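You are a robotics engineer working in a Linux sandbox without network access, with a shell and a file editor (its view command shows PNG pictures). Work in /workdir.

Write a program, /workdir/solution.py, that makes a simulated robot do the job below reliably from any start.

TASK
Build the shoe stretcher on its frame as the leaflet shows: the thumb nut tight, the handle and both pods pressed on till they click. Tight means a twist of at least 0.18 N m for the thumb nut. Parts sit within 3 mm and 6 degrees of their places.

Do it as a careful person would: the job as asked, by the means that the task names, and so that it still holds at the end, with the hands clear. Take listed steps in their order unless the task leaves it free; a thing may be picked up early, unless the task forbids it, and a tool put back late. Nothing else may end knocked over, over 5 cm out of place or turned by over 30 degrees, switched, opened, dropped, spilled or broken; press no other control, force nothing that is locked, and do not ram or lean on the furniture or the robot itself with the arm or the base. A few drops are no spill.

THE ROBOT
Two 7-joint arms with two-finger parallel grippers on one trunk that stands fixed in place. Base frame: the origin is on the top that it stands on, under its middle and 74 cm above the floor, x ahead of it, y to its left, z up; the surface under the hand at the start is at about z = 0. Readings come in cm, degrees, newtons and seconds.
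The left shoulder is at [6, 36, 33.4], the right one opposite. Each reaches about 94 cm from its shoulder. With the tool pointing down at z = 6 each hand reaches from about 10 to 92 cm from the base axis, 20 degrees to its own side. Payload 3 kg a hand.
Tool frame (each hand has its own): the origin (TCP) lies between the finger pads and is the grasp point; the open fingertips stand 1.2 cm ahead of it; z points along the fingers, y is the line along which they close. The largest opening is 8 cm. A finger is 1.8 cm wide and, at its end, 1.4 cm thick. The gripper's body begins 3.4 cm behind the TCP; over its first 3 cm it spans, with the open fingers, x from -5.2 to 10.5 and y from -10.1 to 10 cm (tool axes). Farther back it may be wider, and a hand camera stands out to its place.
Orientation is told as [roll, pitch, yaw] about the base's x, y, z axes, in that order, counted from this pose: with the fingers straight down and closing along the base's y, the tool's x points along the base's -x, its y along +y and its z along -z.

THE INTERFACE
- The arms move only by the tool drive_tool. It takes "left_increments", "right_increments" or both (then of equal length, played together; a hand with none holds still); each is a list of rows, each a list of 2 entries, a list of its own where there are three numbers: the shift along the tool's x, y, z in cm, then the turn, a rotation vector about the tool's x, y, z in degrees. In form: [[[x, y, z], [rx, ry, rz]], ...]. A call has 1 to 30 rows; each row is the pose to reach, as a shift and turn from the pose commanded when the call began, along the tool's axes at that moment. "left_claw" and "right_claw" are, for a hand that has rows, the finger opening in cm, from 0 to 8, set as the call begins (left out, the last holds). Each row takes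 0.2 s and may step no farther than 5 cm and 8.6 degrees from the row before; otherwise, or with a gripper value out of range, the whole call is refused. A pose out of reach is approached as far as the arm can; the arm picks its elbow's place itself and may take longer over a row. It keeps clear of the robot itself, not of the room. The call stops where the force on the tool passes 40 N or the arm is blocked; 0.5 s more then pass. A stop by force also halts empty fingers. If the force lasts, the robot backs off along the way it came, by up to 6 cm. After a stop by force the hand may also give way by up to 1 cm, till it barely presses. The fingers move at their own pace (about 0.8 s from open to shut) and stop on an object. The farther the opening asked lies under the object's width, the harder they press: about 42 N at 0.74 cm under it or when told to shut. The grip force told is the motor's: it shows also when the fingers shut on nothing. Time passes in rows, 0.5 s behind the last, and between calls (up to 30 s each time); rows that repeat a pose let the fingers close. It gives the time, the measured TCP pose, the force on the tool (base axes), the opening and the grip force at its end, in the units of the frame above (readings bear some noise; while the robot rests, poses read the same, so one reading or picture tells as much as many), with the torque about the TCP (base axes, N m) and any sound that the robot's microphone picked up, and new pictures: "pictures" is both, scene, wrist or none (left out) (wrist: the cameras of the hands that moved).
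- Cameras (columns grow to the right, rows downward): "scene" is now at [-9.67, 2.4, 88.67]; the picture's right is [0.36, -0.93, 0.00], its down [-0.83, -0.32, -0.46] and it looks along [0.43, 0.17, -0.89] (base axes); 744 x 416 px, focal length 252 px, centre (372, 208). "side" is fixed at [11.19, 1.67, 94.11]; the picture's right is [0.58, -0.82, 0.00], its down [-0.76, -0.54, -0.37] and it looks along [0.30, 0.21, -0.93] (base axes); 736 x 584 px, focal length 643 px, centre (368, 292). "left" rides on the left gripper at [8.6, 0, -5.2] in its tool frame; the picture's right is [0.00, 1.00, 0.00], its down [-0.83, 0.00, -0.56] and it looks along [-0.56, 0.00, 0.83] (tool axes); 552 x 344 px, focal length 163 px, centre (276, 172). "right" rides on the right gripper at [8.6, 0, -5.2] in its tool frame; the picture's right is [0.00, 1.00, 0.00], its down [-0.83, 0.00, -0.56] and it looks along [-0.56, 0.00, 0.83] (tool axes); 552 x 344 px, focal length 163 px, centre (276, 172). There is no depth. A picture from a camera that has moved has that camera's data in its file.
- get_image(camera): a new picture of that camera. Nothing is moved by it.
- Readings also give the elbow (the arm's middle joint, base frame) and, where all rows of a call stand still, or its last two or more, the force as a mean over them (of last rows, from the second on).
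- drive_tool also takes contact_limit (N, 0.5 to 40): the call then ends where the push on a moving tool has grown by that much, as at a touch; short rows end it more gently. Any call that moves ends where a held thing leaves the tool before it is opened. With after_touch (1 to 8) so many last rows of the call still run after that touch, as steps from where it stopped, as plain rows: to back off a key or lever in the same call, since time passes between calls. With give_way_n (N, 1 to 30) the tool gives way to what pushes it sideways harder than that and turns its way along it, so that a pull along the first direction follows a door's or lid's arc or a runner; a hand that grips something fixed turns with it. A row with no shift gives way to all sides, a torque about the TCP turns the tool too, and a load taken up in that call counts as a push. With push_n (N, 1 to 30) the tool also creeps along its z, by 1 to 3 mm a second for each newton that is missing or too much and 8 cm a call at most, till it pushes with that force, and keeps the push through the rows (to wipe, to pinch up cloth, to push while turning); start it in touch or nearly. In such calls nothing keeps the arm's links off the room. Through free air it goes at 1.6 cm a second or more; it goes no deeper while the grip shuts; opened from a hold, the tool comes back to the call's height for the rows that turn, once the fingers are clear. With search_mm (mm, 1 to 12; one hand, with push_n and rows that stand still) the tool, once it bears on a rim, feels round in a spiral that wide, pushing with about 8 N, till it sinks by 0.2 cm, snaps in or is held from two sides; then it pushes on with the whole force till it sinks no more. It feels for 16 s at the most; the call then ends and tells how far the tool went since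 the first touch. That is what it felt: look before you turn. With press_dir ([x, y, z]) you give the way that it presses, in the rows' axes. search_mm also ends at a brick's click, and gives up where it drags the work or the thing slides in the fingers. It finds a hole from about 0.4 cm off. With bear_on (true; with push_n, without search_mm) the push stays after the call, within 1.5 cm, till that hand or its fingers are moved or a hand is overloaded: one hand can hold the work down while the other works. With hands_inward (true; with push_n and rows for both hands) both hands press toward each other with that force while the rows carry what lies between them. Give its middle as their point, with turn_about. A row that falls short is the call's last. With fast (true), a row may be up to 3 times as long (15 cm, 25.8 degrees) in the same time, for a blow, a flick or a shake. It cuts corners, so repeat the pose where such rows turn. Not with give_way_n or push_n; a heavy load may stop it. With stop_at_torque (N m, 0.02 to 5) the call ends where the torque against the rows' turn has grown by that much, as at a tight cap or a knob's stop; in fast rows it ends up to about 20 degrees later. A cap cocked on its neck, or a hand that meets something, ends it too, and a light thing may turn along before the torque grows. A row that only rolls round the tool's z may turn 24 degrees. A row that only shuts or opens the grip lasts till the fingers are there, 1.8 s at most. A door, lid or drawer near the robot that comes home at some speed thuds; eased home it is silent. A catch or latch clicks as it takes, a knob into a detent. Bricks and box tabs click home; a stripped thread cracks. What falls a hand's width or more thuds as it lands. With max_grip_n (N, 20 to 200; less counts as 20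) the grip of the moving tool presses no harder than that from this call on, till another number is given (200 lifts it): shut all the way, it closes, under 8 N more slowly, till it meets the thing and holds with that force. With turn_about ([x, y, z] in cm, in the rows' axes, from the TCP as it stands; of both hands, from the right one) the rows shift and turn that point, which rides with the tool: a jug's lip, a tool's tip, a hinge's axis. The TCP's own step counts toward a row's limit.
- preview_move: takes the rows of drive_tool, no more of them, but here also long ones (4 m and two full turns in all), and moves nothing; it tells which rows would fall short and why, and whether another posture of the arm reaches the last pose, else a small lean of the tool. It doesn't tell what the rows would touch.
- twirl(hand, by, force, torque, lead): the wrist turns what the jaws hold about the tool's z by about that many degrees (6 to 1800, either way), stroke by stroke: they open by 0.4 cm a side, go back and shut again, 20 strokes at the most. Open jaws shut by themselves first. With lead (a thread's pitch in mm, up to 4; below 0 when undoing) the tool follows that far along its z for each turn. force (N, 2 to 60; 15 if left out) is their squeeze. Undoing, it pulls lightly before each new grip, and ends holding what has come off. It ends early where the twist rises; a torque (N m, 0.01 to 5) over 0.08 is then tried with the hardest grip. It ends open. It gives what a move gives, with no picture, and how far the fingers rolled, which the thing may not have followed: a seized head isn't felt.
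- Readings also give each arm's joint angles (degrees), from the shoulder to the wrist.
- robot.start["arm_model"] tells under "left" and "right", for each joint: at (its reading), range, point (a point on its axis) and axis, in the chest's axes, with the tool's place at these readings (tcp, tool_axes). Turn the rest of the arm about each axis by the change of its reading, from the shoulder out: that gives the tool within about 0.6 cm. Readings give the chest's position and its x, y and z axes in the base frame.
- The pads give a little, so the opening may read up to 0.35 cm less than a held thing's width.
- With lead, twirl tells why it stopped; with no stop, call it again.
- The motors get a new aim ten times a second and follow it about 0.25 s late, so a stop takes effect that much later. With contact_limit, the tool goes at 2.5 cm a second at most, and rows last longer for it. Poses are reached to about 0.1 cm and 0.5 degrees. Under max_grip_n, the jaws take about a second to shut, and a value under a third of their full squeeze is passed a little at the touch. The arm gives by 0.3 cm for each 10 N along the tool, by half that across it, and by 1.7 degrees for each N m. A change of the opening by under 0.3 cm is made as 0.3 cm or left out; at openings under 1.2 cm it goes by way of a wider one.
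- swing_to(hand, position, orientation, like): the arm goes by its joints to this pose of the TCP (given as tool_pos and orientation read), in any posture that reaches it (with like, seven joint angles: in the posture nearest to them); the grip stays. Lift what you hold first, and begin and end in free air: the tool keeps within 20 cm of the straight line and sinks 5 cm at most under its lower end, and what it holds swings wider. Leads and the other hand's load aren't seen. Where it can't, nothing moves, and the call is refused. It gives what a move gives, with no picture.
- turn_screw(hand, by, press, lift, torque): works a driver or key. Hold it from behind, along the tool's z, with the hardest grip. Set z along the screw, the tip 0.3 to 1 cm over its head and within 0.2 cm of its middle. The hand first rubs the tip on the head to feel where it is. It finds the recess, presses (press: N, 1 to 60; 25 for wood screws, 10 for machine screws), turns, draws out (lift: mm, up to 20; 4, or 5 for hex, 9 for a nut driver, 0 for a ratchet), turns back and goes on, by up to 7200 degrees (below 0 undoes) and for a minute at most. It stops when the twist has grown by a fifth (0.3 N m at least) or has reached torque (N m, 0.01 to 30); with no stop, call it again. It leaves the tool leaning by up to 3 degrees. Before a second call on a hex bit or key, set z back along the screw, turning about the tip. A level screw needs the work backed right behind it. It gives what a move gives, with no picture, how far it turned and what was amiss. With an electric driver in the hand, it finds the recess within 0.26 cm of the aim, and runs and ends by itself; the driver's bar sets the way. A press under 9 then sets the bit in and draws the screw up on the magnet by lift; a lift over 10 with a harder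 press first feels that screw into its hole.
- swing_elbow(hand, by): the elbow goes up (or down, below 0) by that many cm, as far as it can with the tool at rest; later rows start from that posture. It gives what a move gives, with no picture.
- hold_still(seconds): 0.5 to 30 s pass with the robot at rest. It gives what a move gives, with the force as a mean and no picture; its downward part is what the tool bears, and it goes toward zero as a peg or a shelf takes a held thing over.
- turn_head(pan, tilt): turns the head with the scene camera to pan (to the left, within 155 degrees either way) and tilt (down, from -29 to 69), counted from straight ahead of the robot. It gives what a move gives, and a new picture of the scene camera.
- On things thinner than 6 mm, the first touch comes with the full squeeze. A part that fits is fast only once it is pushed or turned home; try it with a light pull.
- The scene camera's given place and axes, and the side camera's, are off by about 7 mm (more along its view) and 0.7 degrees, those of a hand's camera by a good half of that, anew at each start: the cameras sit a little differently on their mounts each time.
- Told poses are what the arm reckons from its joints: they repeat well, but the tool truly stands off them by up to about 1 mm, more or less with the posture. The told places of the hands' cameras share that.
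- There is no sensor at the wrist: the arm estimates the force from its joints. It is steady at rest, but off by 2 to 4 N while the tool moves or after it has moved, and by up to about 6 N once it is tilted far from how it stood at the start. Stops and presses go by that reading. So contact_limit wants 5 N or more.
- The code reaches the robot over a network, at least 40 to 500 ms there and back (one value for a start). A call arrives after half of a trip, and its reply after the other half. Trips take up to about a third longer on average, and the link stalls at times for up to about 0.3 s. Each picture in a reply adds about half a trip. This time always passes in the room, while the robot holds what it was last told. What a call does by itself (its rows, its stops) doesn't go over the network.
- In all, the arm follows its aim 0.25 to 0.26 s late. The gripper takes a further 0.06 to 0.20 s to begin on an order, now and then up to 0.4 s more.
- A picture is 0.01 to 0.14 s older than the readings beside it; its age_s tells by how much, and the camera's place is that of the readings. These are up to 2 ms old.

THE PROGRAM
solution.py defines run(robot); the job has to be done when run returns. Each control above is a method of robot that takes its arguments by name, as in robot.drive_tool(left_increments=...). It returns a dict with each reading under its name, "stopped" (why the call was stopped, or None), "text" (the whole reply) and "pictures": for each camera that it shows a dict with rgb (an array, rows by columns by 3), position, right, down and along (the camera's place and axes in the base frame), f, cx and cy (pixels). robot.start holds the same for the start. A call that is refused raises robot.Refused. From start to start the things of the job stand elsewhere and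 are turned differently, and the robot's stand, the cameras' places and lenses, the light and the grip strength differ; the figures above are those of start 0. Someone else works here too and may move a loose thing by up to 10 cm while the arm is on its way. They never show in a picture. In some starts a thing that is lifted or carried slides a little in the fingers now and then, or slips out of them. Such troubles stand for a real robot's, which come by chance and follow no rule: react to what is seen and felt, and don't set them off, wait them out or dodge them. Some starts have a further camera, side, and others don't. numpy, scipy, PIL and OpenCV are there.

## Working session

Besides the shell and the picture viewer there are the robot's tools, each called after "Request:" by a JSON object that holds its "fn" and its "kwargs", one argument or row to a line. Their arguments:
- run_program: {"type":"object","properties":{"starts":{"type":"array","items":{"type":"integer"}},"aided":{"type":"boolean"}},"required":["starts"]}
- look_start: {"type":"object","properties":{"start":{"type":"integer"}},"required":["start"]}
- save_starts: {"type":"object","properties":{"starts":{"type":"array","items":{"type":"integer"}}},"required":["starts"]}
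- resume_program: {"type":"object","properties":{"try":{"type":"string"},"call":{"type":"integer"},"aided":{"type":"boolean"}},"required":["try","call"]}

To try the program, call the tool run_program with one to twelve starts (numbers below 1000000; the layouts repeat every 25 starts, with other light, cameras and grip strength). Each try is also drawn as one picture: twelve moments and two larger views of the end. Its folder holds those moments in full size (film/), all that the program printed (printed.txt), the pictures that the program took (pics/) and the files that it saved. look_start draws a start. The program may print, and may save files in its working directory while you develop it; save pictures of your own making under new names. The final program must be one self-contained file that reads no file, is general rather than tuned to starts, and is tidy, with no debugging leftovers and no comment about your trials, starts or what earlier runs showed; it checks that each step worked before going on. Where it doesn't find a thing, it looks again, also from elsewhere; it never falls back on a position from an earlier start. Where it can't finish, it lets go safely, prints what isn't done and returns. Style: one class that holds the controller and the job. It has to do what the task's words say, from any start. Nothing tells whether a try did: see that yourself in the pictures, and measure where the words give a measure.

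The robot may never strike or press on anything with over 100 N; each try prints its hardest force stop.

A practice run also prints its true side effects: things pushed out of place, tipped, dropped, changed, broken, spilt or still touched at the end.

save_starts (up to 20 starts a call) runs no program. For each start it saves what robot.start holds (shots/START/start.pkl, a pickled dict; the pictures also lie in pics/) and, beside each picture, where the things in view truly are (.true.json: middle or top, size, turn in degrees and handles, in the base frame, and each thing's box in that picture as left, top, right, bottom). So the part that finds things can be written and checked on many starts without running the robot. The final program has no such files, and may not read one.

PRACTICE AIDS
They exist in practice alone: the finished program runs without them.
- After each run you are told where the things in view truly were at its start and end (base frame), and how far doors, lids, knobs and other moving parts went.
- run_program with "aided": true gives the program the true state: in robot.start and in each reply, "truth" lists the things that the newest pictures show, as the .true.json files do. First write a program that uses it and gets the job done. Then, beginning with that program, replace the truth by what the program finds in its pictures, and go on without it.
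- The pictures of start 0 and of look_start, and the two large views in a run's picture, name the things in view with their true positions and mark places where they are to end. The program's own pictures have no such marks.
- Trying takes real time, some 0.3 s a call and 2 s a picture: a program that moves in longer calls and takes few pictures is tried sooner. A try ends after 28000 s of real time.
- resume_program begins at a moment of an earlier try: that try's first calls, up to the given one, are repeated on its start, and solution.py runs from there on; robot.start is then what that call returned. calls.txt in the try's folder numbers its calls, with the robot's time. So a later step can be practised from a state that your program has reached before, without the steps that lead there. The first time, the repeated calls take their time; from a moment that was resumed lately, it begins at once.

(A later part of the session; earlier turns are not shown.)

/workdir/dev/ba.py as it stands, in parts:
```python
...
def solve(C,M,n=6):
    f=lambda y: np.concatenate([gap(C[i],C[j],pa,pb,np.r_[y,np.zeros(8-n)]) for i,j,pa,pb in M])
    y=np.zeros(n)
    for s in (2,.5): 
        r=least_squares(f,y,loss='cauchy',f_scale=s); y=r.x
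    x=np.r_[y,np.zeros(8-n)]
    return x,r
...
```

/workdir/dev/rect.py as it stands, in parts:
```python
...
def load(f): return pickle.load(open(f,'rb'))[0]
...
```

View /workdir/pics/v1.png

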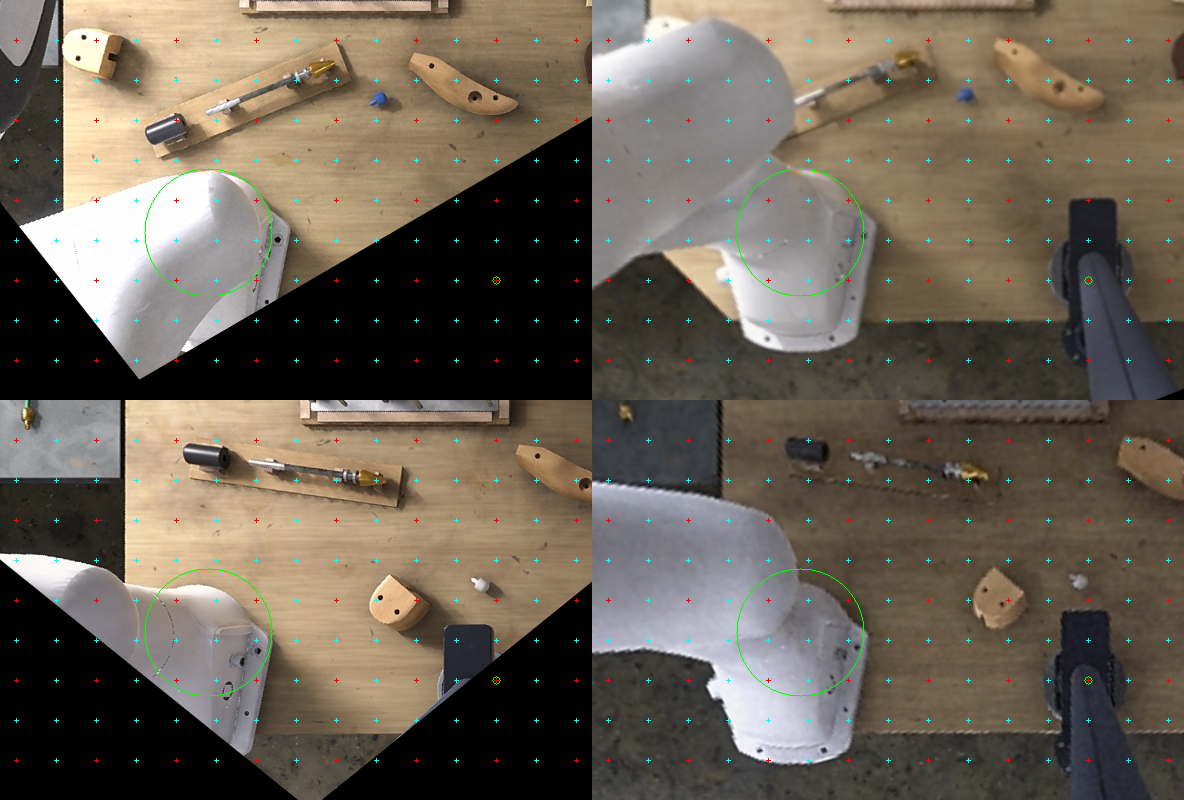

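```bash
cd /workdir; grep -E "^(PREV|SWING|refused|go |[-0-9]+ [0-9]+$|right_tool_pos)" runs/008_start20/printed.txt | cut -c1-520 | head -24
```

```text
PREV left {'stopped': None, 'left hand would fall short': "row 2, 3, 4 (row 2: the arm would meet the robot's body; short by 10.9 cm and 0.0 degrees; no clear posture reaches the last pose from here)", 'pictures': {}}
PREV left {'stopped': None, 'every row is in reach': '', 'pictures': {}}
SWING left [20, 70, 30] [0, 0, 90] None [-112.9, -40.6, 43.0, 151.9, 29.8, 63.4, -2.0] 2.5999999999999996 [19.98, 69.98, 29.94]
22 0
PREV right {'stopped': None, 'right hand would fall short': 'row 2, 3, 4 (row 2: the arm would meet the other arm; short by 4.4 cm and 0.0 degrees; no clear posture reaches the last pose from here)', 'pictures': {}}
22 25
PREV right {'stopped': None, 'right hand would fall short': "row 2, 3, 4 (row 2: the arm would meet the robot's body; short by 3.2 cm and 3.0 degrees; no clear posture reaches the last pose from here)", 'pictures': {}}
112 0
PREV right {'stopped': None, 'right hand would fall short': 'row 2, 3, 4 (row 2: the arm would meet the other arm; short by 4.4 cm and 0.0 degrees; no clear posture reaches the last pose from here)', 'pictures': {}}
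112 25
PREV right {'stopped': None, 'right hand would fall short': "row 2, 3, 4 (row 2: the arm would meet the robot's body; short by 4.0 cm and 3.0 degrees; no clear posture reaches the last pose from here)", 'pictures': {}}
-68 0
PREV right {'stopped': None, 'right hand would fall short': 'row 2, 3, 4 (row 2: the arm would meet the other arm; short by 18.8 cm and 0.0 degrees; no clear posture reaches the last pose from here)', 'pictures': {}}
-68 25
PREV right {'stopped': None, 'right hand would fall short': 'row 2, 3, 4 (row 2: the arm would meet the other arm; short by 5.4 cm and 5.0 degrees; no clear posture reaches the last pose from here)', 'pictures': {}}
go right [30.  14.   1.5] stopped in row 7 (right hand): the force on the tool changed by as much as was asked; the commanded pose now lies on the row's line, as far along as the tool got 4.52 clock: 15.0
go right [30.  14.   1.5] stopped in row 5 (right hand): the force on the tool changed by as much as was asked; the commanded pose now lies on the row's line, as far along as the tool got 7.15 clock: 19.7
go right [30.  14.   1.5] stopped in row 3 (right hand): the force on the tool changed by as much as was asked; the commanded pose now lies on the row's line, as far along as the tool got 8.77 clock: 23.2
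SWING right [40, -30, 32] [0, 0, 0] None [-44.2, -53.8, 47.5, 151.9, 38.2, 74.9, -23.2] 4.199999999999999 [40.03, -30.03, 31.95]
SWING left [36, 12, 14] [0, -75, 90] None [20.5, 38.8, 38.4, 116.1, -44.6, 113.2, -183.8] 5.099999999999998 [36.0, 12.02, 14.05]
PREV left {'stopped': None, 'every row is in reach': '', 'pictures': {}}
```

```bash
mkdir -p /workdir/src; cd /workdir; cat > src/a_math.py <<'E'
"""Builds the shoe stretcher on its frame with two arms and their hand cameras.

Lengths are in cm, angles in degrees. A pose is a 4 x 4 matrix. Every part is a small mesh; it is
found and measured by matching the edges of that mesh with the pictures.
"""
from itertools import product
from types import SimpleNamespace as Record

import cv2
import numpy as np
from numpy.linalg import inv, norm
from scipy.ndimage import maximum_filter
from scipy.spatial.transform import Rotation


# ---------------------------------------------------------------- poses

def unit(v):
    return v / (norm(v, axis=-1, keepdims=True) + 1e-12)


def pose(shift=(0, 0, 0), roll=0, pitch=0, yaw=0):
    T = np.eye(4)
    T[:3, :3] = Rotation.from_euler("xyz", [roll, pitch, yaw], degrees=True).as_matrix()
    T[:3, 3] = shift
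    return T


def nudge(step):
    """The pose of a shift and a rotation vector."""
    T = np.eye(4)
    T[:3, :3] = Rotation.from_rotvec(step[3:], degrees=True).as_matrix()
    T[:3, 3] = step[:3]
    return T


def step_of(T):
    return np.r_[T[:3, 3], Rotation.from_matrix(T[:3, :3]).as_rotvec(degrees=True)]


def apart(A, B):
    """Distance and angle between two poses."""
    step = step_of(inv(A) @ B)
    return norm(step[:3]), norm(step[3:])


def carry(T, points):
    return np.asarray(points, float) @ T[:3, :3].T + T[:3, 3]


def shifted(T, shift):
    T = T.copy()
    T[:3, 3] += shift
    return T


def raised(T, height):
    return shifted(T, (0, 0, height))


def at_height(T, z):
    return raised(T, z - T[2, 3])


def heading(T):
    return np.degrees(np.arctan2(T[1, 0], T[0, 0]))


def line(A, B, cm, degrees):
    """Poses from A (left out) to B in even steps no longer than those given."""
    step = step_of(inv(A) @ B)
    count = int(np.ceil(max(norm(step[:3]) / cm, norm(step[3:]) / degrees, 1e-3)))
    return [A @ nudge(step * (i + 1) / count) for i in range(count)]


DOWN = np.diag([-1.0, 1, -1, 1])
FLIP = np.diag([-1.0, -1, 1, 1])


def tool_pose(position, roll=0, pitch=0, yaw=0):
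    return pose(position, roll, pitch, yaw) @ DOWN

E
cat > src/c_arm.py <<'E'

# ---------------------------------------------------------------- arm kinematics

def arm_chain(model, chest):
    """The joints of robot.start["arm_model"] in the base frame."""
    tool = np.eye(4)
    tool[:3, :3] = Rotation.from_matrix(np.transpose(model["tool_axes"])).as_matrix()
    tool[:3, 3] = np.add(model["tcp"], chest)
    axis = unit(np.array(model["axis"], float))
    cross = np.cross(np.eye(3), axis[:, None])
    low, high = np.transpose(model["range"])
    return Record(at=np.array(model["at"]), low=low, high=high, axis=axis, cross=cross, square=cross @ cross,
                  point=np.add(model["point"], chest), tool=tool)


def forward(chain, joints):
    """Tool poses, joint points and joint axes for rows of joint angles."""
    angle = np.radians(joints - chain.at)[..., None, None]
    turns = np.eye(3) + np.sin(angle) * chain.cross + (1 - np.cos(angle)) * chain.square
    R, t = np.tile(np.eye(3), (len(joints), 1, 1)), np.zeros((len(joints), 3))
    points, axes = [], []
    for i in range(7):
        points.append(R @ chain.point[i] + t)
        axes.append(R @ chain.axis[i])
        R = R @ turns[:, i]
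        t = points[-1] - R @ chain.point[i]
    tool = np.tile(np.eye(4), (len(joints), 1, 1))
    tool[:, :3, :3], tool[:, :3, 3] = R @ chain.tool[:3, :3], R @ chain.tool[:3, 3] + t
    return tool, np.stack(points, 1), np.stack(axes, 1)


def inverse(chain, goal, joints, rounds):
    """Moves rows of joint angles by least steps toward a tool pose; tells which of them got there."""
    for remaining in range(rounds, -1, -1):
        tool, points, axes = forward(chain, joints)
        turn = Rotation.from_matrix(goal[:3, :3] @ tool[:, :3, :3].transpose(0, 2, 1)).as_rotvec()
        error = np.c_[goal[:3, 3] - tool[:, :3, 3], 20 * turn]
        if not remaining:
            return joints, norm(error, axis=1) < 0.15
        J = np.concatenate([np.cross(axes, tool[:, None, :3, 3] - points), 20 * axes], 2)
        pinned = (joints <= chain.low + 3) | (joints >= chain.high - 3)
        J = J * np.where(pinned, 0.3, 1)[..., None]
        move = np.degrees(J @ np.linalg.solve(J.transpose(0, 2, 1) @ J + np.eye(6), error[..., None]))[..., 0]
        move *= np.minimum(1, 30 / (np.abs(move).max(1, keepdims=True) + 1e-9))
        joints = np.clip(joints + move, chain.low + 3, chain.high - 3)


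def arm_balls(chain, joints):
    """Centres of balls of LINK_RADIUS that fill the arm: 7 round the shoulder, 8 to the forearm, 6 at the wrist."""
    tool, p, axis = forward(chain, joints)
    shoulder, upper, elbow, wrist = p[:, 1], p[:, 2], p[:, 3], p[:, 5]
    tcp, z = tool[:, :3, 3], tool[:, :3, 2]
    fore = wrist - 38.4 * unit(np.sign(((wrist - elbow) * axis[:, 4]).sum(1, keepdims=True)) * axis[:, 4])
    balls = [shoulder - (0, 0, h) for h in (27, 18, 9)] + [shoulder + s * axis[:, 1] for s in (-7, 7)]
    balls += [shoulder + s * (upper - shoulder) for s in (0.35, 0.7)] + [elbow + s * axis[:, 3] for s in (-6, 6)]
    balls += [fore + s * (wrist - fore) + side * axis[:, 5] for s, side in ((0.3, 0), (0.45, 0), (0.6, 2), (0.75, 4))]
    balls += [wrist + 7 * axis[:, 5], wrist + 3 * axis[:, 5], wrist] + [tcp - s * z for s in (24, 19, 14)]
    balls += [carry_rows(tool, (0, y, -7)) for y in (-6, 6)] + [carry_rows(tool, (7, 0, -6))]
    return np.stack(balls, 1)


def carry_rows(poses, point):
    return poses[:, :3, :3] @ np.array(point, float) + poses[:, :3, 3]

E
cat > dev/t_kin.py <<'E'
import pickle,time
exec(open('/workdir/src/a_math.py').read()+open('/workdir/src/c_arm.py').read())
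d=pickle.load(open('/workdir/shots/0/start.pkl','rb'))
ch={h:arm_chain(d['arm_model'][h],d['chest position']) for h in ('left','right')}
def follow(h,q,poses):
    q=np.array([q],float); T=forward(ch[h],q)[0][0]
    for P in poses:
        for X in line(T,P,2,5): q,ok=inverse(ch[h],X,q,2)
        T=P
    return q.round(1),ok
print(follow('left',ch['left'].at,[tool_pose((40,17,30))]),'[-1.3, -29.4, 29.6, 149.5, 16.5, 57.7, 16.3]')
print(follow('right',ch['right'].at,[tool_pose((40,-35,32))]),'[16.5, -38.3, -14.1, 155.3, -9.7, 62.5, 9.8]')
d=pickle.load(open('/workdir/shots/20/start.pkl','rb'))
print(follow('right',d['arm_model']['right']['at'],[tool_pose((40,-30,32)),tool_pose((30,-8,15),yaw=90),tool_pose((30,14,12),0,-60,90)]))
for h in ch:
  T,p,a=forward(ch[h],np.array([[0,0,0,90,0,90,0.]])); print(h,T[0].round(2),p[0].round(1),a[0].round(2),sep='\n')
E
python3 dev/t_kin.py; grep -E "^\[" runs/008_start20/printed.txt
```

```text
(array([[ -1.3, -29.3,  29.5, 149.3,  16.5,  57.8,  15.9]]), array([ True])) [-1.3, -29.4, 29.6, 149.5, 16.5, 57.7, 16.3]
(array([[ 16.8, -38.3, -14.2, 155.2,  -9.9,  62.6,  10.1]]), array([ True])) [16.5, -38.3, -14.1, 155.3, -9.7, 62.5, 9.8]
(array([[  73.3,   19.1,  -13.2,  136.5,  136.9,   42.1, -156.8]]), array([ True]))
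left
[[-1.   -0.   -0.   61.45]
 [-0.    1.    0.   36.01]
 [ 0.    0.   -1.   52.53]
 [ 0.    0.    0.    1.  ]]
[[ 6.  36.  33.4]
 [ 6.  36.  33.4]
 [ 6.  36.  65. ]
 [14.3 36.  65. ]
 [52.7 36.  73.2]
 [52.7 36.  73.2]
 [61.4 36.  62.5]]
[[ 0.  0. -1.]
 [-0.  1.  0.]
 [-0.  0. -1.]
 [-0.  1.  0.]
 [-1.  0.  0.]
 [ 0.  1.  0.]
 [ 0. -0.  1.]]
right
[[ -1.     0.     0.    61.45]
 [  0.     1.    -0.   -35.99]
 [ -0.    -0.    -1.    52.54]
 [  0.     0.     0.     1.  ]]
[[  6.  -36.   33.4]
 [  6.  -36.   33.4]
 [  6.  -36.   65. ]
 [ 14.2 -36.   65. ]
 [ 52.7 -36.   73.2]
 [ 52.7 -36.   73.2]
 [ 61.5 -36.   62.5]]
[[ 0.  0.  1.]
 [-0.  1.  0.]
 [ 0. -0.  1.]
 [ 0.  1.  0.]
 [ 1. -0. -0.]
 [ 0.  1. -0.]
 [ 0. -0. -1.]]
[72.5, 18.9, -12.5, 136.6, 137.1, 42.2, -157.4]
[68.1, 22.2, -12.0, 140.5, 142.4, 62.9, -165.3]
[64.6, 26.5, -10.9, 141.7, 143.6, 78.0, -169.1]
```

```bash
cd /workdir && ls -la . dev src runs && cat src/a_math.py src/c_arm.py
```

```text
.:
total 44
drwxr-xr-x  8 agent agent 4096 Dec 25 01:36 .
drwxr-xr-x 22 root  root  4096 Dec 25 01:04 ..
drwxr-xr-x  2 agent agent 4096 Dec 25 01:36 dev
drwxr-xr-x  2 agent agent 4096 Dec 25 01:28 pics
drwxr-xr-x  7 agent agent 4096 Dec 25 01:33 runs
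drwxr-xr-x 47 agent agent 4096 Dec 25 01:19 shots
-rw-r--r--  1 agent agent 3214 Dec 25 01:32 solution.py
drwxr-xr-x  2 agent agent 4096 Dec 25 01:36 src
drwxr-xr-x  3 agent agent 4096 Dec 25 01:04 start0
-rw-r--r--  1 agent agent  768 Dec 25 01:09 t_truth.py

dev:
total 68
drwxr-xr-x 2 agent agent 4096 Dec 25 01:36 .
drwxr-xr-x 8 agent agent 4096 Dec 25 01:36 ..
-rw-r--r-- 1 agent agent 2757 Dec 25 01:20 ba.py
-rw-r--r-- 1 agent agent 1506 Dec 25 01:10 base.py
-rw-r--r-- 1 agent agent 5122 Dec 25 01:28 g_rest.py
-rw-r--r-- 1 agent agent 1701 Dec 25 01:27 g_toe.py
-rw-r--r-- 1 agent agent 4521 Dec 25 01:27 geo.py
-rw-r--r-- 1 agent agent 4486 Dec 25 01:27 gfit.py
-rw-r--r-- 1 agent agent 1845 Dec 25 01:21 m.py
-rw-r--r-- 1 agent agent  768 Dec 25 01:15 rect.py
-rw-r--r-- 1 agent agent  966 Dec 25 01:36 t_kin.py
-rw-r--r-- 1 agent agent 1162 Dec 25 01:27 toe.pk
-rw-r--r-- 1 agent agent 1978 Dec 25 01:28 toe2.pk
-rw-r--r-- 1 agent agent  352 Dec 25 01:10 tri.py

runs:
total 28
drwxr-xr-x 7 agent agent 4096 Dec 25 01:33 .
drwxr-xr-x 8 agent agent 4096 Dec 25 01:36 ..
drwxr-xr-x 3 agent agent 4096 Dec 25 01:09 003_start6
drwxr-xr-x 4 agent agent 4096 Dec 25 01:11 004_start0
drwxr-xr-x 4 agent agent 4096 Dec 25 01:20 005_start0
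drwxr-xr-x 4 agent agent 4096 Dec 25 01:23 007_start0
drwxr-xr-x 4 agent agent 4096 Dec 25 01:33 008_start20

src:
total 16
drwxr-xr-x 2 agent agent 4096 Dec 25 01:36 .
drwxr-xr-x 8 agent agent 4096 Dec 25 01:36 ..
-rw-r--r-- 1 agent agent 2083 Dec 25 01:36 a_math.py
-rw-r--r-- 1 agent agent 3430 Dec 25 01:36 c_arm.py
"""Builds the shoe stretcher on its frame with two arms and their hand cameras.

Lengths are in cm, angles in degrees. A pose is a 4 x 4 matrix. Every part is a small mesh; it is
found and measured by matching the edges of that mesh with the pictures.
"""
from itertools import product
from types import SimpleNamespace as Record

import cv2
import numpy as np
from numpy.linalg import inv, norm
from scipy.ndimage import maximum_filter
from scipy.spatial.transform import Rotation


# ---------------------------------------------------------------- poses

def unit(v):
    return v / (norm(v, axis=-1, keepdims=True) + 1e-12)


def pose(shift=(0, 0, 0), roll=0, pitch=0, yaw=0):
    T = np.eye(4)
    T[:3, :3] = Rotation.from_euler("xyz", [roll, pitch, yaw], degrees=True).as_matrix()
    T[:3, 3] = shift
    return T


def nudge(step):
    """The pose of a shift and a rotation vector."""
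    T = np.eye(4)
    T[:3, :3] = Rotation.from_rotvec(step[3:], degrees=True).as_matrix()
    T[:3, 3] = step[:3]
    return T


def step_of(T):
    return np.r_[T[:3, 3], Rotation.from_matrix(T[:3, :3]).as_rotvec(degrees=True)]


def apart(A, B):
    """Distance and angle between two poses."""
    step = step_of(inv(A) @ B)
    return norm(step[:3]), norm(step[3:])


def carry(T, points):
    return np.asarray(points, float) @ T[:3, :3].T + T[:3, 3]


def shifted(T, shift):
    T = T.copy()
    T[:3, 3] += shift
    return T


def raised(T, height):
    return shifted(T, (0, 0, height))


def at_height(T, z):
    return raised(T, z - T[2, 3])


def heading(T):
    return np.degrees(np.arctan2(T[1, 0], T[0, 0]))


def line(A, B, cm, degrees):
    """Poses from A (left out) to B in even steps no longer than those given."""
    step = step_of(inv(A) @ B)
    count = int(np.ceil(max(norm(step[:3]) / cm, norm(step[3:]) / degrees, 1e-3)))
    return [A @ nudge(step * (i + 1) / count) for i in range(count)]


DOWN = np.diag([-1.0, 1, -1, 1])
FLIP = np.diag([-1.0, -1, 1, 1])


def tool_pose(position, roll=0, pitch=0, yaw=0):
    return pose(position, roll, pitch, yaw) @ DOWN


# ---------------------------------------------------------------- arm kinematics

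def arm_chain(model, chest):
    """The joints of robot.start["arm_model"] in the base frame."""
    tool = np.eye(4)
    tool[:3, :3] = Rotation.from_matrix(np.transpose(model["tool_axes"])).as_matrix()
    tool[:3, 3] = np.add(model["tcp"], chest)
    axis = unit(np.array(model["axis"], float))
    cross = np.cross(np.eye(3), axis[:, None])
    low, high = np.transpose(model["range"])
    return Record(at=np.array(model["at"]), low=low, high=high, axis=axis, cross=cross, square=cross @ cross,
                  point=np.add(model["point"], chest), tool=tool)


def forward(chain, joints):
    """Tool poses, joint points and joint axes for rows of joint angles."""
    angle = np.radians(joints - chain.at)[..., None, None]
    turns = np.eye(3) + np.sin(angle) * chain.cross + (1 - np.cos(angle)) * chain.square
    R, t = np.tile(np.eye(3), (len(joints), 1, 1)), np.zeros((len(joints), 3))
    points, axes = [], []
    for i in range(7):
        points.append(R @ chain.point[i] + t)
        axes.append(R @ chain.axis[i])
        R = R @ turns[:, i]
        t = points[-1] - R @ chain.point[i]
    tool = np.tile(np.eye(4), (len(joints), 1, 1))
    tool[:, :3, :3], tool[:, :3, 3] = R @ chain.tool[:3, :3], R @ chain.tool[:3, 3] + t
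    return tool, np.stack(points, 1), np.stack(axes, 1)


def inverse(chain, goal, joints, rounds):
    """Moves rows of joint angles by least steps toward a tool pose; tells which of them got there."""
    for remaining in range(rounds, -1, -1):
        tool, points, axes = forward(chain, joints)
        turn = Rotation.from_matrix(goal[:3, :3] @ tool[:, :3, :3].transpose(0, 2, 1)).as_rotvec()
        error = np.c_[goal[:3, 3] - tool[:, :3, 3], 20 * turn]
        if not remaining:
            return joints, norm(error, axis=1) < 0.15
        J = np.concatenate([np.cross(axes, tool[:, None, :3, 3] - points), 20 * axes], 2)
        pinned = (joints <= chain.low + 3) | (joints >= chain.high - 3)
        J = J * np.where(pinned, 0.3, 1)[..., None]
        move = np.degrees(J @ np.linalg.solve(J.transpose(0, 2, 1) @ J + np.eye(6), error[..., None]))[..., 0]
        move *= np.minimum(1, 30 / (np.abs(move).max(1, keepdims=True) + 1e-9))
        joints = np.clip(joints + move, chain.low + 3, chain.high - 3)


def arm_balls(chain, joints):
    """Centres of balls of LINK_RADIUS that fill the arm: 7 round the shoulder, 8 to the forearm, 6 at the wrist."""
    tool, p, axis = forward(chain, joints)
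    shoulder, upper, elbow, wrist = p[:, 1], p[:, 2], p[:, 3], p[:, 5]
    tcp, z = tool[:, :3, 3], tool[:, :3, 2]
    fore = wrist - 38.4 * unit(np.sign(((wrist - elbow) * axis[:, 4]).sum(1, keepdims=True)) * axis[:, 4])
    balls = [shoulder - (0, 0, h) for h in (27, 18, 9)] + [shoulder + s * axis[:, 1] for s in (-7, 7)]
    balls += [shoulder + s * (upper - shoulder) for s in (0.35, 0.7)] + [elbow + s * axis[:, 3] for s in (-6, 6)]
    balls += [fore + s * (wrist - fore) + side * axis[:, 5] for s, side in ((0.3, 0), (0.45, 0), (0.6, 2), (0.75, 4))]
    balls += [wrist + 7 * axis[:, 5], wrist + 3 * axis[:, 5], wrist] + [tcp - s * z for s in (24, 19, 14)]
    balls += [carry_rows(tool, (0, y, -7)) for y in (-6, 6)] + [carry_rows(tool, (7, 0, -6))]
    return np.stack(balls, 1)


def carry_rows(poses, point):
    return poses[:, :3, :3] @ np.array(point, float) + poses[:, :3, 3]
```

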